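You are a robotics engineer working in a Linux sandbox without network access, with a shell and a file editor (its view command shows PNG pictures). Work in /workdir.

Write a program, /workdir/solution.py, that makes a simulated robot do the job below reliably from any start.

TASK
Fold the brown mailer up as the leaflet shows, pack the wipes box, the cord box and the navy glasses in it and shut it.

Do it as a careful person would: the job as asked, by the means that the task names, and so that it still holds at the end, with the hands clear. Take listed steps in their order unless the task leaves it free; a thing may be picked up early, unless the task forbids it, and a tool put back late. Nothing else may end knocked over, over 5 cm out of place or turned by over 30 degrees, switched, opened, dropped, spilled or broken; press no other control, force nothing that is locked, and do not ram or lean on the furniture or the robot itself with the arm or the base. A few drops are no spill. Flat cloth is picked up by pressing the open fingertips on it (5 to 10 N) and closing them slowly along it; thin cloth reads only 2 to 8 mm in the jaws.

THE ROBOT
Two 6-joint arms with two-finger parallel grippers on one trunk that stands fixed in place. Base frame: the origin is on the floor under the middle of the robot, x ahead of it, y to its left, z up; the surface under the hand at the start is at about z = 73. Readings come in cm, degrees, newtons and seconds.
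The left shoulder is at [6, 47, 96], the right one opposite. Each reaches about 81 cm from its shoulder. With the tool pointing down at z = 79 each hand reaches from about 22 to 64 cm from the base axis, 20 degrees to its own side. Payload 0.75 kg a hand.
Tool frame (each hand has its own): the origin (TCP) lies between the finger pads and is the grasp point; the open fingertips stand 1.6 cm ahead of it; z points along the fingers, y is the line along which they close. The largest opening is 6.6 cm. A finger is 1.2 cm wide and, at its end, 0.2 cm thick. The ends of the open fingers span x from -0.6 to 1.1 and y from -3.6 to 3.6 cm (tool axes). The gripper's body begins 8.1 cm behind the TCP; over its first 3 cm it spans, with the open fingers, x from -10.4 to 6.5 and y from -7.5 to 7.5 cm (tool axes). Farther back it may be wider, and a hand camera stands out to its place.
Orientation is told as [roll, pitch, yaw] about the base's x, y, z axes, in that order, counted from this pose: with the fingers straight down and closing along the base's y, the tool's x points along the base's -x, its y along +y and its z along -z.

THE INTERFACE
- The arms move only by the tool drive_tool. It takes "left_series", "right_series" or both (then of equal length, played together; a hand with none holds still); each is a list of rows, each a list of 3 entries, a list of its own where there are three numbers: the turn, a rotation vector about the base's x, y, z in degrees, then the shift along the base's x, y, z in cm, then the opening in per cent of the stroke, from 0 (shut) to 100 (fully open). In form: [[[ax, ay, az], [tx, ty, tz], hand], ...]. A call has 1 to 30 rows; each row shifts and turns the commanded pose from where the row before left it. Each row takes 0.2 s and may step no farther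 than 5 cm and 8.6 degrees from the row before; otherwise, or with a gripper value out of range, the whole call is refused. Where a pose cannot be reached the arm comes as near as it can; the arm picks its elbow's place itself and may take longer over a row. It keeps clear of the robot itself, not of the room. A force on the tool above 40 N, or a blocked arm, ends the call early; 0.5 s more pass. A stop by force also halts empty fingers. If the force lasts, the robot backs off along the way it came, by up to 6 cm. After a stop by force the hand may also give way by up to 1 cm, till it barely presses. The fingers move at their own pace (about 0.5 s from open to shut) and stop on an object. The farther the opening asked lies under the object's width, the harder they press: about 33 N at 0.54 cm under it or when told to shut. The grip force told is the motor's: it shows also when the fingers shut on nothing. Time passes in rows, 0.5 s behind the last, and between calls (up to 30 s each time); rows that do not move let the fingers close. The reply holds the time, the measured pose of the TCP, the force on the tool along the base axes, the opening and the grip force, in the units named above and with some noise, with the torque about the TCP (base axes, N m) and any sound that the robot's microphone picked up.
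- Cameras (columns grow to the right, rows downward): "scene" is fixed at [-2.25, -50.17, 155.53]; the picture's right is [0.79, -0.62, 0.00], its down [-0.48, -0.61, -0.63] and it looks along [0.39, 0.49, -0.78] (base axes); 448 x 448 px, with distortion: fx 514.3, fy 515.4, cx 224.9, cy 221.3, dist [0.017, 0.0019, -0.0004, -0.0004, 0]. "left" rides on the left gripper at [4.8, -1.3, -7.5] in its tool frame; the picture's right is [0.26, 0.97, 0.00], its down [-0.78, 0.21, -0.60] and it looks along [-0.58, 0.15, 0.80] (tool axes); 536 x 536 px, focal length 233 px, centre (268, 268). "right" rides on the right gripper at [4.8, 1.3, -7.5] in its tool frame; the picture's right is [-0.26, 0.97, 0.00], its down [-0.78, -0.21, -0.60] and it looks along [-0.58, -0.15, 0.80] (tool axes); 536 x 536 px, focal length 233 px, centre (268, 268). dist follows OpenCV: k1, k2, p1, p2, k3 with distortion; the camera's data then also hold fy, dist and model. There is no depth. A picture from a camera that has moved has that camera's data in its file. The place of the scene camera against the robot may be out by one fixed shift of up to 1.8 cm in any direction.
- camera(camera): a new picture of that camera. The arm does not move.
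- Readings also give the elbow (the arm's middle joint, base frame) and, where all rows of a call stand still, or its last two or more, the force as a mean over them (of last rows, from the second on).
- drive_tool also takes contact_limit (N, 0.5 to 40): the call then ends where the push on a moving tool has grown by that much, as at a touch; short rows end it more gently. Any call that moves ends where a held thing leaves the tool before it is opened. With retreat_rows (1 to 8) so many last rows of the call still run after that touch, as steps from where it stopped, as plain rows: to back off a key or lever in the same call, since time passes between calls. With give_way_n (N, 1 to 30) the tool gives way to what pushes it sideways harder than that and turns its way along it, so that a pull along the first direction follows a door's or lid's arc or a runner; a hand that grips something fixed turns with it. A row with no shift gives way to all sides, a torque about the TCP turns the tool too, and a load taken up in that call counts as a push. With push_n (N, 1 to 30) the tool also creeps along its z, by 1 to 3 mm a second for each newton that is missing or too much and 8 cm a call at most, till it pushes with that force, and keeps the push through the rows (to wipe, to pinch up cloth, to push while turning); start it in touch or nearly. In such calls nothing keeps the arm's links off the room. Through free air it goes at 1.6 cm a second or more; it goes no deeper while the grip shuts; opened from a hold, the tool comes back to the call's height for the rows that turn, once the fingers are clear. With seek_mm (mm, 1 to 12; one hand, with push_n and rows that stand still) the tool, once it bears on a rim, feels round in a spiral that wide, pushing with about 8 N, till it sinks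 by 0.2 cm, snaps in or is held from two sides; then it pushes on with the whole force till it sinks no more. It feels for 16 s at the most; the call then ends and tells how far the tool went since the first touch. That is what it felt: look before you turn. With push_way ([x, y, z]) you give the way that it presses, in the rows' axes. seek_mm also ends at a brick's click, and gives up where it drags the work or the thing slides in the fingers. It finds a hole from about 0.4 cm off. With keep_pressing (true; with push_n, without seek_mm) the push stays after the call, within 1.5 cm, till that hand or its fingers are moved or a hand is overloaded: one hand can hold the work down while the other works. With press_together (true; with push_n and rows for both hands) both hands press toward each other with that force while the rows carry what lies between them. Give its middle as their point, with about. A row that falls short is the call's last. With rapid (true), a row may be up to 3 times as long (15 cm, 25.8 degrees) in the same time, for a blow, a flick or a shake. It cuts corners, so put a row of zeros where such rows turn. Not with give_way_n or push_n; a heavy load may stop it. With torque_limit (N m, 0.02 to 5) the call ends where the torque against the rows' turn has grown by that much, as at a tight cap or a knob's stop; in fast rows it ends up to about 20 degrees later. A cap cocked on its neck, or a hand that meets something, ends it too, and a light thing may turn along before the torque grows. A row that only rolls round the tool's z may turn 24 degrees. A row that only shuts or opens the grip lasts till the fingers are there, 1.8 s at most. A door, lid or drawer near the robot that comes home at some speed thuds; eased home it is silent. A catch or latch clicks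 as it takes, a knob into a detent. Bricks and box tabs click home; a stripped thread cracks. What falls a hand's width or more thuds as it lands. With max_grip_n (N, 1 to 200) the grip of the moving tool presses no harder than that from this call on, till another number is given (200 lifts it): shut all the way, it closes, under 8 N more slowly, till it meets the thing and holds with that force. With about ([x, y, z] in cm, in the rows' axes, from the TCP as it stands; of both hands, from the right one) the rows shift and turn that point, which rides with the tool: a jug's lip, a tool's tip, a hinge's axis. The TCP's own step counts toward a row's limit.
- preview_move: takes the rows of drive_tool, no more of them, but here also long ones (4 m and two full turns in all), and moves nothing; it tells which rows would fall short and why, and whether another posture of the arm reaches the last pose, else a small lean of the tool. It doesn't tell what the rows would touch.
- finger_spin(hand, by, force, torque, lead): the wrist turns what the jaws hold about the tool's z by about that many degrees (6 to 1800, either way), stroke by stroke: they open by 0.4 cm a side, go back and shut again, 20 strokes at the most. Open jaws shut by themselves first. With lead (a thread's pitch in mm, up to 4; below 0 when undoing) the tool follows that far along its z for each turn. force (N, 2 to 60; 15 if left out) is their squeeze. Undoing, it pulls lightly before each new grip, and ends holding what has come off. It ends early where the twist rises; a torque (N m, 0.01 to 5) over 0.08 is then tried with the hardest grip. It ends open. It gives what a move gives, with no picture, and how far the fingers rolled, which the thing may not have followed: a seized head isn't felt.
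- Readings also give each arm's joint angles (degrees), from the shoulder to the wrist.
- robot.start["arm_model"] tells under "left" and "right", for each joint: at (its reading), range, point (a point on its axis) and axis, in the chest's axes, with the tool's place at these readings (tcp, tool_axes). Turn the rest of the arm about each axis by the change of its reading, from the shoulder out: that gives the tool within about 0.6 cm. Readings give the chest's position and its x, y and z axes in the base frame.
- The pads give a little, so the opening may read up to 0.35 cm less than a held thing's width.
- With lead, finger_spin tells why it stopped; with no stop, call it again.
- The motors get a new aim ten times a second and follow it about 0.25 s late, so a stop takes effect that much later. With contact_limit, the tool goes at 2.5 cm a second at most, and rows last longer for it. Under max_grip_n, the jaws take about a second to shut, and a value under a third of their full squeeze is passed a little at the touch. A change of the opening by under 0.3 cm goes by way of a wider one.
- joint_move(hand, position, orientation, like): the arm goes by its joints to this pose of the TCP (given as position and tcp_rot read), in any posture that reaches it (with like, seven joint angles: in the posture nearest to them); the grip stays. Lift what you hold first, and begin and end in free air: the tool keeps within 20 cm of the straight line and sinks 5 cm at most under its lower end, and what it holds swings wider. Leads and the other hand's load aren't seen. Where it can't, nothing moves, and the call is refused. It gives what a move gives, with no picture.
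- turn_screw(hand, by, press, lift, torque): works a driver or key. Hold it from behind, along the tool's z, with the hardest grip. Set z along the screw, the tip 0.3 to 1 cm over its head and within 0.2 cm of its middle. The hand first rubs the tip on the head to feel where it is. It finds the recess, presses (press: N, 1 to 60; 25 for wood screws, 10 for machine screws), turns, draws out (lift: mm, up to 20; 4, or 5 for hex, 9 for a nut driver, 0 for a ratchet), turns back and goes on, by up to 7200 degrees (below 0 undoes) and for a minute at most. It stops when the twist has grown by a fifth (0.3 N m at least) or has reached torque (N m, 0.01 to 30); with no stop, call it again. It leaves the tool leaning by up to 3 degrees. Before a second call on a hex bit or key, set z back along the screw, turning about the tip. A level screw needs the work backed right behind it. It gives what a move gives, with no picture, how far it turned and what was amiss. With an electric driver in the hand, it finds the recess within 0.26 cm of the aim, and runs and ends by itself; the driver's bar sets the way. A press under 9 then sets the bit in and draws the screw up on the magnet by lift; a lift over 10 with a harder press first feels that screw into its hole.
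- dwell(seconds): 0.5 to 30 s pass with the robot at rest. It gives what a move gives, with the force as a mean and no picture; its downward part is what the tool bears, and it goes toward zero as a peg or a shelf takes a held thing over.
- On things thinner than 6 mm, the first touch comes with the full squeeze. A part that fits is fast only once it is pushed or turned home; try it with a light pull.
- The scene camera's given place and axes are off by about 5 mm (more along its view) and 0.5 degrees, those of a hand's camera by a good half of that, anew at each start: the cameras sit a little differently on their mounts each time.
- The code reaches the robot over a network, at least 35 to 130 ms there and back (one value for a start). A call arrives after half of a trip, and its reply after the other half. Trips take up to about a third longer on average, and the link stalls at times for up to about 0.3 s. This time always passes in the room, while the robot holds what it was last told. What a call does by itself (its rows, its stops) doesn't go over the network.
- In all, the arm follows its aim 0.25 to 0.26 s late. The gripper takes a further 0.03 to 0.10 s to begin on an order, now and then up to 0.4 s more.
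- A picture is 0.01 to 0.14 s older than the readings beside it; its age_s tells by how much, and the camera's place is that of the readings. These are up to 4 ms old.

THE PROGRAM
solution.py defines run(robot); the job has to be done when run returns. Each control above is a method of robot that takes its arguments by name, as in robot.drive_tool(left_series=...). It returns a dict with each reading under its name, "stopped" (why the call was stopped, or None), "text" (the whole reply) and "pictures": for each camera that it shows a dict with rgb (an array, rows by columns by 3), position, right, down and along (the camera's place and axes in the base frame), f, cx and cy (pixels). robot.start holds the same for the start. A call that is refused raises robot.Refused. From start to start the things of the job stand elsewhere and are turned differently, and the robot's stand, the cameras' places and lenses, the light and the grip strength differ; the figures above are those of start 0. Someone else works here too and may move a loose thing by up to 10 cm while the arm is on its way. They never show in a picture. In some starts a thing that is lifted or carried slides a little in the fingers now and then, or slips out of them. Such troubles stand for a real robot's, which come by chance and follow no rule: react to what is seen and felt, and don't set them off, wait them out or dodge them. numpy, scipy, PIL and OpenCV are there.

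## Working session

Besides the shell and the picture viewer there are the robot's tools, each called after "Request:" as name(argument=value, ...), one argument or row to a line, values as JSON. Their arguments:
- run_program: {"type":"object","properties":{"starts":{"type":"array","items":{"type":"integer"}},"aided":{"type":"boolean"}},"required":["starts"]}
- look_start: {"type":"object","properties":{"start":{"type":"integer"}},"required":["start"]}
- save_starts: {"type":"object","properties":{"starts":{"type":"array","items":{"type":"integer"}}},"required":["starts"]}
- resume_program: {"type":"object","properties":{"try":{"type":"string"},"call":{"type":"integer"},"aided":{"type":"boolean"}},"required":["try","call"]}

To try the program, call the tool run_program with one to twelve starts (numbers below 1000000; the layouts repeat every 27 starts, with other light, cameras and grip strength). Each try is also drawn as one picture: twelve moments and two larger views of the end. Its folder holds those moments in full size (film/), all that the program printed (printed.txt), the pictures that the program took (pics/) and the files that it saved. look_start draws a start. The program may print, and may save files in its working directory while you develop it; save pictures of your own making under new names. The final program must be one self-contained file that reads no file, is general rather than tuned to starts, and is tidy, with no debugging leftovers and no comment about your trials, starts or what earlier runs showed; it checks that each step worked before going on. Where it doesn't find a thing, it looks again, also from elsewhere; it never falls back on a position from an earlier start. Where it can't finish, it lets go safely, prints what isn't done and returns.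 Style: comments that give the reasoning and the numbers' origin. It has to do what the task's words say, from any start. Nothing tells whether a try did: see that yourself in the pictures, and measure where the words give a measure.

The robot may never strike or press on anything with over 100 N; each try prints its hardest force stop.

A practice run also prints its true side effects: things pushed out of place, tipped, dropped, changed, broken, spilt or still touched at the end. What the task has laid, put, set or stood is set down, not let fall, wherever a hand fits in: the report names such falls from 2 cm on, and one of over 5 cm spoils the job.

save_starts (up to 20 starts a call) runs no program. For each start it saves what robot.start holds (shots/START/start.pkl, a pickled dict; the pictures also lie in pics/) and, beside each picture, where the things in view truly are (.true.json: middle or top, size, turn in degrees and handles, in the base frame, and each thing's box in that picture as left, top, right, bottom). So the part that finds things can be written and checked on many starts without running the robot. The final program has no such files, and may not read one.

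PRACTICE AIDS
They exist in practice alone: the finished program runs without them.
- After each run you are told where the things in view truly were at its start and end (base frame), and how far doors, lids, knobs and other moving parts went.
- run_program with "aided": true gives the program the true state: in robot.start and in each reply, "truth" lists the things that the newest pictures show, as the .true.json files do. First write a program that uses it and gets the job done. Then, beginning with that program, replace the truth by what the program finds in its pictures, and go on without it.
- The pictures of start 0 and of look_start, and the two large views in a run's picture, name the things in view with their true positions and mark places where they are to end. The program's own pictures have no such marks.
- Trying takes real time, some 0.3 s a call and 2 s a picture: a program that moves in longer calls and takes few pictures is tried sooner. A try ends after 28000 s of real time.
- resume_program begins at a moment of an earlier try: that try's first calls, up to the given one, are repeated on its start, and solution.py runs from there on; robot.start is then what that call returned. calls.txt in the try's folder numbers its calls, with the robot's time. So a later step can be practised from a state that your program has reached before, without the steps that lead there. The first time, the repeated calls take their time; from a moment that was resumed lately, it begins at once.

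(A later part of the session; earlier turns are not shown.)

```bash
cd /workdir && cat src/a_core.py src/b_model.py
```

```text
import itertools
import re
from collections import namedtuple
from functools import cache, cached_property

import cv2
import numpy as np
from scipy.linalg import block_diag
from scipy.optimize import least_squares
from scipy.spatial import KDTree
from scipy.spatial.transform import Rotation

# ---------------------------------------------------------------- geometry
# Lengths are in cm, angles in degrees and forces in newtons throughout.

X, Y, Z = np.eye(3)
LEFT, RIGHT = 1, -1
SIDES = (LEFT, RIGHT)
NAME = {LEFT: "left", RIGHT: "right"}


class Trouble(Exception):
    """A step could not be done; the text says which."""


def vec(*values):
    return np.array(values, float)


def unit(v):
    return np.asarray(v, float) / np.linalg.norm(v)


def sin(angle):
    return np.sin(np.radians(angle))


def cos(angle):
    return np.cos(np.radians(angle))


def atan2(y, x):
    return np.degrees(np.arctan2(y, x))


def wrap(angle, period=360.0):
    return (angle + period / 2) % period - period / 2


def rot_x(a):
    c, s = cos(a), sin(a)
    return np.array([[1, 0, 0], [0, c, -s], [0, s, c]])


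def rot_y(a):
    c, s = cos(a), sin(a)
    return np.array([[c, 0, s], [0, 1, 0], [-s, 0, c]])


def rot_z(a):
    c, s = cos(a), sin(a)
    return np.array([[c, -s, 0], [s, c, 0], [0, 0, 1]])


def turn(rotation_vector):
    return Rotation.from_rotvec(rotation_vector, degrees=True).as_matrix()


def turn_of(matrix):
    return Rotation.from_matrix(matrix).as_rotvec(degrees=True)


def tool_axes(along, x_hint):
    """The tool's axes with the fingers along a direction and x as near to a hint as can be."""
    z = unit(along)
    x = unit(x_hint - z * (x_hint @ z))
    return np.column_stack([x, np.cross(z, x), z])


# ---------------------------------------------------------------- the arms
# Link lengths and joint ranges are those of robot.start["arm_model"].

ELBOW = vec(5.955, 0, 30)
FOREARM, HAND = 30.0, 19.97
TIP = 1.6                       # the fingertips stand this far ahead of the TCP
STROKE = 6.6
FLANGE = np.array([[0, 0, 1.0], [0, 1, 0], [-1, 0, 0]])
JOINT_LOW, JOINT_HIGH = vec(-175, -104, 2, -175, -105, -175), vec(175, 70, 178, 175, 126, 175)
# The joints are springs with friction. Measured as command minus reading: degrees lost to
# friction, degrees of sag per N m of weight, and degrees given per N m from outside.
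FRICTION = vec(0.29, 0.62, 0.43, 0.04, 0.08, 0.24)
SAG = vec(0, -0.11, -0.24, -1.2, -0.6, -0.8)
GIVE = vec(0.6, 0.22, 0.25, 0.72, 0.72, 1.0)

# A hand's goal: the point between the fingertips, the tool's axes, the opening, the force to exert.
Pose = namedtuple("Pose", "tip axes gap push", defaults=(np.zeros(3),))


def shoulder(side):
    return vec(6, 47 * side, 96)


def chain(side, q):
    """TCP, tool axes, and a point and the axis of each joint, at the joint angles q."""
    waist = rot_z(q[0])
    upper = waist @ rot_y(q[1])
    fore = upper @ rot_y(q[2] - 90)
    rolled = fore @ rot_x(q[3])
    hand = rolled @ rot_y(q[4]) @ rot_x(q[5])
    root = shoulder(side)
    elbow = root + upper @ ELBOW
    wrist = elbow + fore[:, 0] * FOREARM
    points = np.array([root, root, elbow, wrist, wrist, wrist])
    axes = np.array([Z, waist[:, 1], waist[:, 1], fore[:, 0], rolled[:, 1], hand[:, 0]])
    return wrist + hand[:, 0] * HAND, hand @ FLANGE, points, axes


def solve_joints(side, tcp, axes, near=None):
    """The joint angles for a pose: with the wrist bent down, or the way that is nearer to `near`."""
    reach = tcp - axes[:, 2] * HAND - shoulder(side)
    upper, bend = np.linalg.norm(ELBOW), atan2(ELBOW[0], ELBOW[2])
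    span = min(np.linalg.norm(reach), upper + FOREARM - 1e-6)
    lift = np.degrees(np.arccos((upper ** 2 + span ** 2 - FOREARM ** 2) / (2 * upper * span)))
    inner = np.degrees(np.arccos((upper ** 2 + FOREARM ** 2 - span ** 2) / (2 * upper * FOREARM)))
    arm = vec(atan2(reach[1], reach[0]), atan2(np.hypot(*reach[:2]), reach[2]) - lift - bend,
              180 - inner + bend)
    w = (rot_z(arm[0]) @ rot_y(arm[1] + arm[2] - 90)).T @ axes @ FLANGE.T
    wrist = vec(atan2(w[1, 0], -w[2, 0]), atan2(np.hypot(w[1, 0], w[2, 0]), w[0, 0]),
                atan2(w[0, 1], w[0, 2]))
    flipped = wrap(wrist * vec(1, -1, 1) + vec(180, 0, 180))
    if near is not None and abs(flipped - near[3:]).sum() < abs(wrist - near[3:]).sum():
        wrist = flipped
    return np.r_[arm, wrist]


def hand_parts(side, pose):
    """The hand as convex pieces, each by its corners: fingers, rail, motor block, camera, wrist."""
    def block(x, y, z):
        return np.array(list(itertools.product(x, y, z)), float)

    half = pose.gap / 2
    # Distance behind the tip, half width and thickness of a finger, as the cameras show them.
    finger = np.vstack([block((-width, width), (half, half + thickness), (-back,))
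                        for back, width, thickness in ((0, 0.55, 0.2), (4, 1.7, 2.1), (6.6, 2.7, 2.85), (9.3, 2.8, 2.85))])
    parts = (finger, finger * (1, -1, 1), block((-3, 3), (-7.5, 7.5), (-9.5, -13.6)),
             block((-10.8, -3), (-2.1, 2.1), (-10.6, -16.1)),
             block((3, 6.6), vec(-0.9, 0.9) - 1.3 * side, (-8.7, -11.1)), block((-3.2, 3), (-3, 3), (-13.6, -23.6)))
    return [part @ pose.axes.T + pose.tip for part in parts]


def skin(parts):
    """Points on convex pieces, about a centimetre and a half apart."""
    share = np.linspace(0, 1, 9)[:, None, None, None]
    points = np.vstack(parts + [(part[:, None] * share + part * (1 - share)).reshape(-1, 3) for part in parts])
    return points[np.unique(np.round(points / 1.6), axis=0, return_index=True)[1]]


@cache
def hand_skin(side, gap):
    return skin(hand_parts(side, Pose(np.zeros(3), np.eye(3), gap)))


def hand_points(side, pose):
    return hand_skin(side, round(pose.gap)) @ pose.axes.T + pose.tip


def backed(pose, distance):
    """The pose drawn back along the fingers, with no force."""
    return pose._replace(tip=pose.tip - pose.axes[:, 2] * distance, push=np.zeros(3))


def shifted(pose, shift):
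    return pose._replace(tip=pose.tip + shift, push=np.zeros(3))


def end_of(path):
    return path if isinstance(path, Pose) else path[-1]


class Arm:
    """Turns true poses into the commands that bring a soft, slightly miscounted arm there."""

    def __init__(self, side, reading):
        self.side, self.name = side, NAME[side]
        self.miscount = np.zeros(6)     # true joint angles minus read ones
        self.askew = np.zeros(6)        # turn and shift of the camera on its mount
        self.grey = np.full(3, 140.0)   # the bare table's colour to that camera
        self.drag = np.zeros(6)         # which way each joint last moved, from -1 to 1
        self.read(reading)
        self.goal = self.pose()
        self.resume()

    def read(self, reading):
        angles = np.delete(reading[self.name + "_joint angles"], 2).astype(float)
        angles[[0, 3, 5]] *= -self.side
        self.read_tcp = vec(*reading[self.name + "_position"])
        self.read_axes = Rotation.from_euler(
            "xyz", reading[self.name + "_tcp_rot"], degrees=True).as_matrix() @ np.diag([-1, 1, -1])
        self.joints = solve_joints(self.side, self.read_tcp, self.read_axes, angles)
        self.opening = reading[self.name + "_opening"]
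        self.force = vec(*reading.get(self.name + "_mean force", reading[self.name + "_wrist_force"]))

    def pose(self):
        """Where the hand truly is."""
        tcp, axes = chain(self.side, self.joints + self.miscount)[:2]
        return Pose(tcp + axes[:, 2] * TIP, axes, self.opening)

    def miss(self, pose):
        return np.linalg.norm(self.pose().tip - pose.tip)

    def is_free(self):
        """In free air a hand reads under 5 N, unless friction shows in that; 7 N push it off by 0.5 cm or more."""
        return np.linalg.norm(self.force) < 7 or self.miss(self.goal) < 0.4

    def resume(self, push=np.zeros(3)):
        """Plan on from where the hand is, exerting that force."""
        self.goal = self.pose()._replace(gap=self.goal.gap, push=push)
        self.planned = self.joints
        self.command = self.command_for(self.joints, push)

    def joints_for(self, pose, near=None):
        tcp = pose.tip - pose.axes[:, 2] * TIP
        return solve_joints(self.side, tcp, pose.axes, near) - self.miscount

    def slack(self, pose):
        """How many degrees the joints keep from their ends, and the wrist from its dead point."""
        q = self.joints_for(pose)
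        return min((q - JOINT_LOW).min(), (JOINT_HIGH - q).min(), q[2] - 14, q[4] - 14)

    def command_for(self, q, push):
        tcp, axes, points, pivots = chain(self.side, q)
        # Weight (N), centre and last carrying joint of the upper arm, the forearm and the hand.
        links = ((7.7, points[1] + 0.75 * (points[2] - points[1]), 1),
                 (7.3, points[2] + pivots[3] * 18.8, 2), (7.0, points[3] + axes @ vec(-2.2, 0, 9.8), 5))
        weight = sum((np.cross(centre - points, -load * Z) * pivots).sum(1) * (np.arange(6) <= last)
                     for load, centre, last in links) / 100
        outside = (np.cross(tcp + axes[:, 2] * TIP - points, push) * pivots).sum(1) / 100
        return chain(self.side, q + SAG * weight + FRICTION * self.drag + GIVE * outside)[:2]

    def step(self, pose):
        """The turn and shift of the command that take the hand on to a pose close by."""
        q = self.joints_for(pose, self.planned)
        self.drag = np.clip(self.drag + (q - self.planned) / 0.06, -1, 1)
        before, self.command = self.command, self.command_for(q, pose.push)
        self.planned, self.goal = q, pose
        return turn_of(self.command[1] @ before[1].T), self.command[0] - before[0]

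    def between(self, a, b, share):
        """A pose on the straight way from a to b.

        Wide turns follow the joints, which keeps the wrist clear of its dead point.
        """
        spin = turn_of(b.axes @ a.axes.T)
        axes = turn(spin * share) @ a.axes
        if self.swing(a, b) > 30:
            first, last = self.joints_for(a), self.joints_for(b)
            axes = chain(self.side, first + (last - first) * share + self.miscount)[1]
        return Pose(a.tip + (b.tip - a.tip) * share, axes, a.gap + (b.gap - a.gap) * share,
                    a.push + (b.push - a.push) * share)

    def swing(self, a, b):
        """How far the joint that turns most has to turn from a to b."""
        return abs(self.joints_for(b) - self.joints_for(a)).max()


class Rig:
    """Both arms, moved together along lists of poses."""

    def __init__(self, robot):
        self.robot = robot
        self.arms = {side: Arm(side, robot.start) for side in SIDES}
        self.clicks = 0
        self.loads = {}     # for a hand that carries a thing, points on that thing in the hand's axes

    def move(self, paths, pace=3.0, turn_pace=7.0, rest=0, free=False, **options):
        """Follow paths {side: poses} in step, at `pace` cm a row. False if the robot stopped short.

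        With free, the hands end in free air, and their readings correct the planning.
        """
        paths = {side: [self.arms[side].goal, *([path] if isinstance(path, Pose) else path)]
                 for side, path in paths.items()}
        stages = []
        for index in range(1, max(map(len, paths.values()))):
            legs = {side: (path + path[-1:] * index)[index - 1:index + 1] for side, path in paths.items()}
            count = int(max(max(np.linalg.norm(b.tip - a.tip) / pace, np.linalg.norm(b.push - a.push) / 8,
                                self.arms[side].swing(a, b) / turn_pace)
                            for side, (a, b) in legs.items())) + 1
            stages += [{side: self.arms[side].between(a, b, k / count) for side, (a, b) in legs.items()}
                       for k in range(1, count + 1)]
        stages += stages[-1:] * rest
        while stages:
            stages = self.play(stages, options)
        if stages is None:
            return False
        if free:
            loose = [side for side in paths if self.arms[side].is_free()]
            for side in loose:
                self.arms[side].resume()
            return len(loose) == len(paths)
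        return True

    def play(self, stages, options):
        """Send as many stages as fit in one call. Gives those that remain, None if the way is barred."""
        rows, owners = {side: [] for side in stages[0]}, []
        for number, stage in enumerate(stages, 1):
            steps = {side: self.arms[side].step(pose) for side, pose in stage.items()}
            # A row may hold 8.6 degrees and 5 cm at the most, and a call 30 rows.
            parts = int(max(max(np.linalg.norm(spin) / 8.4, np.linalg.norm(shift) / 4.8)
                            for spin, shift in steps.values())) + 1
            for side, (spin, shift) in steps.items():
                opening = float(np.clip(stage[side].gap / STROKE * 100, 0, 100))
                rows[side] += [[(spin / parts).tolist(), (shift / parts).tolist(), opening]] * parts
            owners += [number] * parts
            if len(owners) > 26:
                break
        reply = self.robot.drive_tool(**{NAME[side] + "_series": rows[side] for side in rows}, **options)
        self.clicks += reply["text"].count("click")
        still = {side: (arm.read_tcp, arm.read_axes) for side, arm in self.arms.items()
                 if all(np.linalg.norm(row[1]) < 0.01 for row in rows.get(side, ()))}
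        for arm in self.arms.values():
            arm.read(reply)
        # A stop resets the commands of both hands, a pose out of reach that of the one.
        goals = {side: arm.goal for side, arm in self.arms.items()}
        reset = [arm for arm in self.arms.values()
                 if reply["stopped"] or arm.name + " hand out of reach" in reply["text"]]
        for arm in reset:
            arm.resume(-arm.force)
            arm.command = still.get(arm.side, arm.command)
        # Card that gives way between the fingers is taken for a lost load: both hands then go on.
        slid = re.search(r"stopped in row (\d+).*held thing left", reply["text"])
        if slid and self.loads:
            self.loads.clear()
        elif slid:
            number = owners[min(int(slid[1]), len(owners)) - 1]
            return [{**goals, **stage} for stage in stages[min(number, len(stages) - 1):]]
        return None if reset else stages[owners[-1]:]

    def place(self, paths, within=0.1, **options):
        """Move through free air, and correct until the readings agree with the last poses."""
        ends = {side: end_of(path) for side, path in paths.items()}
        for _ in range(3):
            if not self.move(paths, free=True, **options):
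                return False
            paths = {side: end for side, end in ends.items() if self.arms[side].miss(end) > within}
            if not paths:
                break
        return all(self.arms[side].miss(end) < 1.2 for side, end in paths.items())


# ---------------------------------------------------------------- the mailer
# Its own axes: u toward the lid, v to the left, z up, from the middle of the base on the table.
# The outlines were measured on pictures of the flat blank.

TABLE = 73.0
CARD = 0.3
HALF_DEPTH, HALF_WIDTH = 5.15, 9.83     # the base's creases
WALL = 6.3                              # from a wall's foot crease to its top
EAR_CREASE, WING_CREASE, TUCK_CREASE = 9.48, 8.7, 21.41
SIDE_END = 22.9                         # the free edge of an inner wall

# A panel hangs on its parent by a crease that lies `at` from the middle in the direction `out`.
Panel = namedtuple("Panel", "parent out at outline")


def cut_blank():
    def box(u0, u1, v):
        return np.array([(u0, -v), (u1, -v), (u1, v), (u0, v)], float)

    panels = {
        # The base's angle is how far the lid's weight tips the whole blank backward.
        "base": Panel(None, -X, -HALF_DEPTH, box(-HALF_DEPTH, HALF_DEPTH, HALF_WIDTH)),
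        "front": Panel("base", -X, HALF_DEPTH, box(-11.47, -HALF_DEPTH, EAR_CREASE)),
        "back": Panel("base", X, HALF_DEPTH, box(HALF_DEPTH, 11.45, EAR_CREASE)),
        "lid": Panel("back", X, 11.45, box(11.45, TUCK_CREASE, WING_CREASE)),
        "tuck": Panel("lid", X, TUCK_CREASE, np.array([
            (TUCK_CREASE, -8.25), (25.3, -8.25), (26.55, -7.7), (27.08, -6.3),
            (27.08, 6.3), (26.55, 7.7), (25.3, 8.25), (TUCK_CREASE, 8.25)])),
    }
    ear = np.array([(5.45, EAR_CREASE), (11.25, EAR_CREASE), (11.12, 11.7), (9.68, 14.25), (5.45, 14.25)])
    for side in SIDES:
        for name, parent, at, outline in (
                ("back ear", "back", EAR_CREASE, ear),
                ("front ear", "front", EAR_CREASE, ear[::-1] * (-1, 1)),
                ("outer", "base", HALF_WIDTH, [(-5.28, HALF_WIDTH), (5.28, HALF_WIDTH), (5.28, 16.12), (-5.28, 16.12)]),
                ("top", ("outer", side), 16.12, [(-4.85, 16.12), (4.85, 16.12), (4.85, 16.82), (-4.85, 16.82)]),
                ("inner", ("top", side), 16.82, [(-4.85, 16.82), (4.85, 16.82), (4.58, SIDE_END), (-4.58, SIDE_END)]),
                ("wing", "lid", WING_CREASE, [(11.7, WING_CREASE), (20.8, WING_CREASE), (18.83, 14.07),
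                                              (15.95, 14.07), (13.9, 12.67), (12.35, 10.85)])):
            panels[name, side] = Panel(parent, Y * side, at, (np.array(outline) * (1, side))[::side])
    return panels


PANELS = cut_blank()
SLABS = {name: np.array([(*corner, z) for corner in panel.outline for z in (0, CARD)]) for name, panel in PANELS.items()}


@cache
def borders(name):
    """The outward normal of each edge of a panel, and the edge's distance from the origin."""
    outline = PANELS[name].outline
    edges = np.roll(outline, -1, 0) - outline
    normals = edges[:, ::-1] * (1, -1) / np.linalg.norm(edges, axis=1)[:, None]
    return normals, (outline * normals).sum(1, keepdims=True)


def beyond(name, points):
    """How far points of the flat blank lie outside a panel; below zero within it."""
    normals, distances = borders(name)
    return (normals @ points[:, :2].T - distances).max(0)


def strip(side):
    """The three panels that are rolled into a side wall."""
    return ("outer", side), ("top", side), ("inner", side)


class Mailer:
    """Where the mailer lies, and how far each crease is folded."""

    def __init__(self, x, y, yaw, angles=None):
        self.centre, self.yaw, self.axes = vec(x, y, TABLE), yaw, rot_z(yaw)
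        self.angles = {**dict.fromkeys(PANELS, 0.0), **(angles or {})}

    def folded(self, angles):
        return Mailer(*self.centre[:2], self.yaw, {**self.angles, **angles})

    def toward(self, x, y, share):
        """The mailer a share of the way to lying square at a place."""
        return Mailer(*(self.centre[:2] * (1 - share) + vec(x, y) * share), self.yaw * (1 - share), self.angles)

    @cached_property
    def frames(self):
        """For each panel, the turn and shift that take it from the flat blank to its place."""
        frames = {}
        for name, panel in PANELS.items():
            angle = self.angles[name]
            fold = rot_y(-angle * panel.out[0]) if panel.out[0] else rot_x(angle * panel.out[1])
            pivot = panel.out * panel.at + Z * CARD / 2
            axes, origin = frames.get(panel.parent, (self.axes, self.centre))
            frames[name] = axes @ fold, origin + axes @ (pivot - fold @ pivot)
        return frames

    def point(self, panel, u, v, z=CARD / 2):
        """Where a point of the flat blank now is, in the mailer's own axes."""
        axes, origin = self.frames[panel]
        return (axes @ vec(u, v, z) + origin - self.centre) @ self.axes

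    def corners(self):
        """For each panel, the corners of both its faces."""
        return [SLABS[name] @ axes.T + origin for name, (axes, origin) in self.frames.items()]

    def distance(self, points):
        """How near the nearest of the points comes to the card."""
        nearest = np.inf
        for name, (axes, origin) in self.frames.items():
            flat = (points - origin) @ axes
            nearest = min(nearest, np.hypot(np.maximum(beyond(name, flat), 0), flat[:, 2] - CARD / 2).min())
        return nearest - CARD / 2

    def pose(self, side, point, axes, gap=0.0, push=(0, 0, 0), spot=(0, 0, 0)):
        """A hand's pose from the mailer's axes, given for the left hand and mirrored for the right.

        `spot` is the part of the hand that is to be at the point, from between the fingertips.
        """
        mirror = np.diag([1.0, side, 1.0])
        frame = self.axes @ mirror
        return Pose(self.centre + frame @ (vec(*point) - axes @ vec(*spot)), frame @ axes @ mirror,
                    gap, frame @ vec(*push))

    def on(self, side, panel, point, axes, gap=0.0, push=(0, 0, 0)):
        """The same for a hand that rides on a panel: point and axes are those on the flat blank."""
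        fold = self.axes.T @ self.frames[panel][0]
        return self.pose(side, self.point(panel, *point), fold @ axes, gap, push)


def aim(heading, dip, roll=0.0):
    """Tool axes with the fingers toward a heading, dipped below the level, closing on the level.

    The camera is then under the hand and its motor block on top; `roll` turns about the fingers.
    """
    return rot_z(heading) @ rot_y(dip) @ FLANGE @ rot_z(roll)


# ---------------------------------------------------------------- the things to pack

# Size, height of what shows from above, and place in the tray: the boxes side by side, the glasses across them.
Thing = namedtuple("Thing", "name size top berth")
WIPES = Thing("wipes box", (7.5, 5.0, 1.6), 1.6, (0.3, -3.1, CARD))
CORD = Thing("cord box", (7.0, 4.5, 1.6), 1.6, (0.3, 3.1, CARD))
GLASSES = Thing("navy glasses", (13.7, 4.7, 2.7), 2.05, (0.4, 0.0, CARD + 1.6))
THINGS = (WIPES, CORD, GLASSES)
Place = namedtuple("Place", "foot yaw")
```

```bash
cd /workdir && cat src/c_3things.py src/c_2track.py
```

```text
# ---------------------------------------------------------------- finding the things

def corners_of(thing, place, margin=0.0):
    half = vec(*thing.size[:2]) / 2 + margin
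    return np.array(list(itertools.product(*zip(-half, half), (0, thing.size[2])))) @ rot_z(place.yaw).T + place.foot


def stencil_of(thing, yaw, slant, cell, half):
    """The thing as it shows on a level plane through its top, from a camera at that slant."""
    def cells(points):
        return ((points[:, :2] - points[:, 2:] * slant) / cell + half)[:, ::-1]

    shape = np.zeros((2 * half + 1,) * 2, np.uint8)
    if thing is GLASSES:
        # Half of the front, from the bridge round one rim and its hinge. It is arched and lies aslant.
        line = np.array([(0, 1.1), (0.9, 1.0), (1.5, 1.85), (2.6, 2.25), (4.2, 2.2), (5.7, 1.5), (6.7, 1.45), (5.9, 1.3),
                         (5.9, 0.2), (5.4, -1.3), (4.5, -2.05), (3.4, -2.25), (2.25, -1.85), (1.3, -0.75), (0.9, 1.0)])
        x, y = np.vstack([line[::-1] * (-1, 1), line]).T
        frame = cells(np.c_[x, y, -0.07 * x - 0.02 * x ** 2] @ rot_z(yaw).T)
        cv2.polylines(shape, [np.round(frame * 8).astype(np.int32)], False, 255, 1, cv2.LINE_AA, 3)
    else:
        paint(shape, cells(corners_of(thing, Place(-thing.size[2] * Z, yaw))))
    around = grown(shape, 5) & (shape == 0)
    return np.float32(shape / shape.sum() - around / around.sum())


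def spot_thing(view, thing, floor=0.0):
    """Whether a thing is seen whole in a picture, and its place if at least a part of it shows."""
    cell, half, height = 0.2, 42, floor + thing.top
    xs, ys = np.arange(6, 84, cell), np.arange(-66, 54, cell)
    points = lattice(xs, ys, TABLE + height)
    slants = (view.place - points)[..., :2] / (view.place[2] - TABLE - height)
    seen = sample(view.likeness(thing), view.project(points)) * (np.linalg.norm(slants, axis=2) < 1.5)
    if thing is not GLASSES:
        seen = cv2.morphologyEx(seen, cv2.MORPH_CLOSE, disc(5))     # fills in the white print
    _, _, blobs, middles = cv2.connectedComponentsWithStats(grown(seen > 0.5, 4).astype(np.uint8))
    best = 0.0, None
    for area, (column, row) in zip(blobs[1:, 4] * cell ** 2, middles[1:].astype(int)):
        top, left = row - half - 15, column - half - 15
        if not 30 < area < 250 or min(top, left) < 0 or row + half >= len(xs) or column + half >= len(ys):
            continue
        patch = seen[top:row + half + 16, left:column + half + 16]
        for yaw in range(0, 360 if thing is GLASSES else 180, 2):
            stencil = stencil_of(thing, yaw, slants[row, column], cell, half)
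            _, score, _, (j, i) = cv2.minMaxLoc(cv2.matchTemplate(patch, stencil, cv2.TM_CCORR))
            if score > best[0]:
                best = score, Place(vec(xs[top + i + half], ys[left + j + half], TABLE + floor), yaw)
    score, place = best
    if score < 0.15:
        return False, None
    if thing is GLASSES:
        return score > 0.36, place
    return score > 0.75 and sample(view.clear, view.project(corners_of(thing, place))).mean() > 0.85, place


def lies_inside(view, thing, mailer):
    """Whether a picture shows a thing within the tray's walls: a sixth of a box's top, or a part of the glasses' frame."""
    cell, height = 0.1, CARD + WIPES.size[2] + 2.0 * (thing is GLASSES)
    points = lattice(np.arange(-4.8, 4.8, cell), np.arange(-8.8, 8.8, cell), height) @ mailer.axes.T + mailer.centre
    return sample(view.likeness(thing), view.project(points)).sum() * cell ** 2 > (2.5 if thing is GLASSES else 6)


class Ground:
    """A map of the table top, half a centimetre to the cell."""
    CELL = 0.5
    XS, YS = np.arange(10, 80, CELL), np.arange(-60, 55, CELL)

    def __init__(self, views, mailer, places):
        points = lattice(self.XS, self.YS, TABLE)
        bare = shown = marked = 0
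        for view in views:
            pixels, colours = view.project(points), view.colours()
            # Shadows are soft, while things as pale as the table still have sharp edges.
            sharp = cv2.morphologyEx(cv2.GaussianBlur(colours[..., 1], (0, 0), 1), cv2.MORPH_GRADIENT, np.ones((5, 5)))
            colours, clear = sample(colours, pixels), sample(view.clear, pixels) > 0.99
            steep = np.linalg.norm((points - view.place)[..., :2], axis=2) < view.place[2] - TABLE
            marked = marked + (clear & steep) * (grown(clear & (sample(sharp, pixels) > 0.2), 2) - 0.55)
            grey = clear & (np.ptp(colours, axis=2) < 0.13)
            if grey.any():
                bare = bare + (grey & (abs(colours[..., 1] - np.median(colours[grey, 1]) + 0.2) < 0.45))
                shown = shown + clear
        bare = (bare >= 0.5 * shown) & (shown >= 2)
        own = self.cover(mailer.corners()) | self.cover([corners_of(*item, 2.0) for item in places.items()])
        # The table's top is convex, so it is the hull of the wide bare patches round the blank.
        self.table = np.zeros(bare.shape, np.uint8)
        _, patches = cv2.connectedComponents(grown(~grown(~bare, 4), 4).astype(np.uint8))
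        beside = np.setdiff1d(patches[grown(own, 2) & (points[..., 0] > mailer.centre[0])], 0)
        paint(self.table, np.argwhere(np.isin(patches, beside) | self.cover(mailer.corners()[2:5]))[:, ::-1])
        self.table = self.table > 0
        marked = ~grown(~grown((marked > 0) & ~grown(own, 4) & ~grown(~self.table, 4), 3), 4)
        self.clutter = grown(~grown(~self.table | (bare & ~marked) | grown(own, 3), 2), 2)

    def cover(self, bodies):
        """The cells under convex bodies."""
        mask = np.zeros((len(self.XS), len(self.YS)), np.uint8)
        for corners in bodies:
            paint(mask, (corners[:, 1::-1] - (self.YS[0], self.XS[0])) / self.CELL)
        return mask > 0

    def room_for(self, corners, taken):
        """The points, a centimetre apart, at which a body keeps off the taken cells."""
        stencil = np.zeros((41, 41), np.uint8)
        paint(stencil, corners[:, 1::-1] / self.CELL + 20)
        free = cv2.dilate(taken.astype(np.uint8), stencil, borderValue=1) == 0
        return lattice(self.XS, self.YS, TABLE)[::2, ::2][free[::2, ::2]]


# ---------------------------------------------------------------- following the mailer
# Its state is x, y, yaw and the angle of each panel. The model is drawn into the pictures, and the state
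# is sought at which it covers the brown and its edges lie on those of the picture.

SLOT = {name: 3 + number for number, name in enumerate(PANELS)}
# Each panel's edges as lines, filled up to eight.
BORDERS = np.array([np.resize(np.c_[borders(name)[0], -borders(name)[1]], (8, 3)) for name in PANELS])
TURNS = np.arange(0, 180, 15)


def state_of(mailer):
    return vec(*mailer.centre[:2], mailer.yaw, *(mailer.angles[name] for name in PANELS))


def mailer_at(state):
    return Mailer(*state[:3], dict(zip(PANELS, state[3:])))


class Shape:
    """The mailer's corners and edges in one state."""

    def __init__(self, state):
        mailer = mailer_at(state)
        self.corners = mailer.corners()
        self.axes, self.origins = map(np.array, zip(*mailer.frames.values()))
        axes = self.axes[RIM_PANEL]
        self.points = np.einsum("nij,nj->ni", axes, RIM_POINT + CARD / 2 * Z) + self.origins[RIM_PANEL]
        self.outward, self.up = np.einsum("nij,nj->ni", axes, RIM_NORMAL), axes[:, :, 2]
        self.along = np.cross(self.up, self.outward)
        self.marked = ~RIM_CREASE | (abs(state[3 + RIM_PANEL]) > 30)


class Sight:
    """What one picture tells about the mailer."""

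    def __init__(self, view, mailer):
        self.view = view
        red, green, blue = np.moveaxis(view.colours(), -1, 0)
        self.tones = np.dstack([green, 2 * (red - blue)])
        # The floor and the leaflet's drawings are brown too, so brown counts for less off the table.
        rays = np.dstack([(np.indices(red.shape)[::-1].transpose(1, 2, 0) - view.middle) / view.focal, np.ones(red.shape)]) @ view.axes.T
        x, y, _ = np.moveaxis(view.place + rays * (view.place[2] - TABLE) / np.maximum(-rays[..., 2:], 0.01), -1, 0)
        card = np.minimum(view.card(), np.where((x > 25) & (x < 62) & (abs(y) < 38), 1.0, 0.3))
        things = np.uint8(sum(view.likeness(thing) for thing in THINGS) > 0.5)
        card *= 1 - cv2.morphologyEx(cv2.medianBlur(things, 3), cv2.MORPH_CLOSE, disc(12))
        self.card = cv2.resize(card.astype(np.float32), None, fx=0.5, fy=0.5, interpolation=cv2.INTER_AREA)
        self.pixel = 2 * (mailer.distance(view.place[None]) + 3) / view.focal
        # For each direction, from -1 to 1, whether an edge runs that way within a few pixels.
        smooth = cv2.GaussianBlur(self.tones, (0, 0), 0.9)
        dx, dy = (cv2.Sobel(smooth, -1, *order) / 8 for order in ((1, 0), (0, 1)))
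        xx, xy, yy = (cv2.GaussianBlur(product.sum(2), (0, 0), 1.5) for product in (dx * dx, dx * dy, dy * dy))
        across = [np.sqrt(abs(float(cos(a) ** 2) * xx + float(sin(2 * a)) * xy + float(sin(a) ** 2) * yy)) for a in TURNS]
        self.edges = np.array([
            cv2.GaussianBlur(cv2.dilate(np.clip((across[k] - 1.5 * across[k - 6]) / 0.012 - 1, -1, 1), disc(1)), (0, 0), 1.5)
            * view.clear for k in range(len(TURNS))])

    def outline(self, shape):
        """The numbers of the edge points that can be seen, their pixels, and their normals in the picture."""
        view = self.view
        pixels = view.project(shape.points)
        chosen = np.nonzero(shape.marked & (sample(view.clear, pixels) > 0.99))[0]
        eye = np.einsum("pi,pij->pj", view.place - shape.origins, shape.axes)[:, None]
        rays = (shape.points[chosen] - view.place) @ shape.axes
        share = (CARD / 2 - eye[..., 2]) / (rays[..., 2] + 1e-9)
        hits = eye + rays * share[..., None]
        hits[..., 2] = 1
        inside = (BORDERS @ hits.transpose(0, 2, 1)).max(1) < 0.1
        chosen = chosen[~(inside & (share > 0) & (share < 0.995)).any(0)]
        tangents = view.project(shape.points[chosen] + 0.1 * shape.along[chosen]) - pixels[chosen]
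        normals = tangents[:, ::-1] * (-1, 1) / (np.linalg.norm(tangents, axis=1, keepdims=True) + 1e-9)
        outward = view.project(shape.points[chosen] + 0.1 * shape.outward[chosen]) - pixels[chosen]
        return chosen, pixels[chosen], normals * np.sign((outward * normals).sum(1, keepdims=True))

    def cover(self, shape):
        mask = np.zeros(self.card.shape, np.uint8)
        for corners in shape.corners:
            self.view.paint(mask, corners)
        return mask

    def matches(self, shape):
        """For each edge point in view, from -1 to 1, whether the picture has an edge there."""
        _, pixels, normals = self.outline(shape)
        columns, rows = np.round(pixels).astype(int).T
        return self.edges[np.round(atan2(normals[:, 1], normals[:, 0]) / 15).astype(int) % len(TURNS), rows, columns]

    def overlap(self, shape):
        """The square centimetres of brown under the model, and of other colours."""
        under = self.card[self.cover(shape) > 0]
        return vec((under > 0).sum(), (under < 0).sum()) * self.pixel ** 2

    def score(self, shape):
        """The area of brown under the model less that of other colours, plus the length of matching edge."""
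        return (self.card * self.cover(shape)).sum() * self.pixel ** 2 + 0.5 * self.matches(shape).sum()

    def linearised(self, shape, nudged, offsets):
        """For each edge point in view: how strong an edge the picture has at some offsets across it (in cm), and how
        it moves that way with each value of the state and with a turn or shift of the camera."""
        view = self.view
        chosen, pixels, normals = self.outline(shape)
        rays = shape.points[chosen] - view.place
        across = np.cross(rays, shape.along[chosen])
        across /= np.linalg.norm(across, axis=1, keepdims=True)
        across *= np.sign((across * shape.outward[chosen]).sum(1, keepdims=True))
        # The outline lies beyond the middle of the card by as much of its thickness as shows.
        edge = shape.points[chosen] + across * abs((across * shape.up[chosen]).sum(1, keepdims=True)) * CARD / 2
        lines = edge[:, None] + across[:, None] * offsets[:, None]
        step = normals[:, None] * 1.2
        change = np.mean([sample(self.tones, spots + step) - sample(self.tones, spots - step) for spots in (
            view.project(lines + along * shape.along[chosen][:, None]) for along in (-0.2, 0, 0.2))], 0) if len(chosen) else lines[..., :2]
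        strength = np.clip(abs(change[..., 0]) - 0.04, 0, 0.25) + 2 * np.clip(-change[..., 1] - 0.08, 0, 0.6)
        if len(chosen):
            strength = strength * sample(view.clear, view.project(lines))
        moves = np.column_stack([((other.points - shape.points)[chosen] * across).sum(1) for other in nudged])
        return strength, moves, np.c_[np.cross(rays, across) * np.radians(0.25), across * 0.08]


def refine(sights, state, guess, doubt):
    """Draw the model's edges to the picture's, from 0.5 cm off at first and ever more closely."""
    offsets, size = np.arange(-1.2, 1.21, 0.04), len(state)
    for widths in ((0.4, 0.35, 0.3, 0.25), (0.25, 0.2, 0.17, 0.14, 0.12, 0.1, 0.1)):
        shape, nudged = Shape(state), [Shape(state + 0.01 * step) for step in np.diag(doubt)]
        strength, moves, cameras = zip(*(sight.linearised(shape, nudged, offsets) for sight in sights))
        strength, moves = np.vstack(strength), np.c_[100 * np.vstack(moves), block_diag(*cameras)]
        change = np.zeros(moves.shape[1])
        off = np.r_[(state - guess) / doubt, change[size:]]
        for width in widths:
            pull = strength * np.exp(-0.5 * ((offsets - (moves @ change)[:, None]) / width) ** 2)
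            total = pull.sum(1) + 1e-9
            # Neighbouring points err together, so each counts as if it were 0.3 cm in doubt.
            weighted = moves.T * (total / (total + 0.6) / (0.3 + width) ** 2)
            prior = 1 / (1 + (off + change) ** 2 / 4)
            change = np.linalg.solve(weighted @ moves + np.diag(prior), weighted @ (pull @ offsets / total) - prior * off)
        state = state + change[:size] * doubt
    return state


def track(views, expected, before):
    """The mailer as the pictures show it, or None. A step should have taken it from `before` to `expected`."""
    def score(state):
        shape = Shape(state)
        surprise = np.minimum(*(np.log1p(((state - centre) / doubt) ** 2) + extra for centre, extra in ((guess, 0), (old, 1))))
        sunk = max(0.0, TABLE - 0.2 - shape.points[:, 2].min())
        return sum(sight.score(shape) for sight in sights) - 2 * surprise.sum() - 30 * sunk

    def scan(state, ways):
        for way in ways:
            state = max((state + step for step in way), key=score)
        return state

    def steps(sizes, shares):
        way = np.zeros(len(guess))
        way[list(shares)] = list(shares.values())
        return np.outer([0, *sizes, *np.negative(sizes)], way)

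    def folds(name, sizes):
        """Turn a panel with all that hangs on it, and so that what hangs on it keeps its direction."""
        onward = [child for child, panel in PANELS.items() if panel.parent == name and (panel.out == PANELS[name].out).all()]
        return [steps(sizes, {SLOT[name]: 1}), *(steps(sizes, {SLOT[name]: 1, SLOT[child]: -1.3}) for child in onward)]

    def settle(state):
        state = refine(sights, scan(state, 2 * shifts + tipping + wide + shifts), guess, doubt)
        for _ in range(4):
            better = scan(state, shifts + others)
            if score(better) < score(state) + 3:
                break
            state = refine(sights, better, guess, doubt)
        return state

    def agreement(state):
        """The share of the model that is brown in the pictures, times the share of its edges that they show."""
        shape = Shape(state)
        brown, other = sum(sight.overlap(shape) for sight in sights)
        return brown / (brown + other + 1) * np.mean(np.concatenate([[0], *(sight.matches(shape) for sight in sights)]) > 0)

    sights = [Sight(view, expected) for view in views]
    guess, old = state_of(expected), state_of(before)
    worked = [name for name in PANELS if abs(guess - old)[SLOT[name]] > 1]
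    # Creases that are still flat hardly move, nor do those of a rolled side wall.
    locked = [(name, side) for side in SIDES for name in ("outer", "top", "inner", "front ear", "back ear")
              if before.angles["outer", side] > 84]
    doubt = vec(1, 1, 3, *(0.5 if name in locked else 8 if name in worked else 4 if abs(expected.angles[name]) > 4 else 1.5
                           for name in PANELS))
    shifts = [steps((0.3, 0.7, 1.2, 2, 3.5, 6, 10), {slot: doubt[slot]}) for slot in range(3)]
    shifts.append(steps((0.5, 1, 2, 4), {1: -0.5, 2: 3}))    # a turn about the middle of the whole blank
    tipping = [steps((3, 6, 9, 12), {SLOT["base"]: 1})] * int(8 < expected.angles["back"] < 55)
    wide = [way for name in worked if name not in locked for way in folds(name, (4, 8, 13, 19, 26, 34, 43, 53, 65, 80))]
    others = [way for name in list(PANELS)[1:] for way in folds(name, (7, 15, 25, 38, 55))]
    state = settle(max(guess, old, key=score))
    if agreement(state) < 0.7:
        # It may have been moved: try places all round.
        moved = (np.r_[guess[:3] + shift, guess[3:]]
                 for shift in itertools.product(range(-12, 13, 3), range(-12, 13, 3), range(-45, 46, 15)))
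        state = max([state, *(settle(scan(start, 2 * shifts)) for start in sorted(moved, key=score)[-3:])], key=score)
    fit = agreement(state)
    DEV_TRACK(locals())
    return mailer_at(state).folded({"base": 0.0}) if fit > 0.5 else None
```

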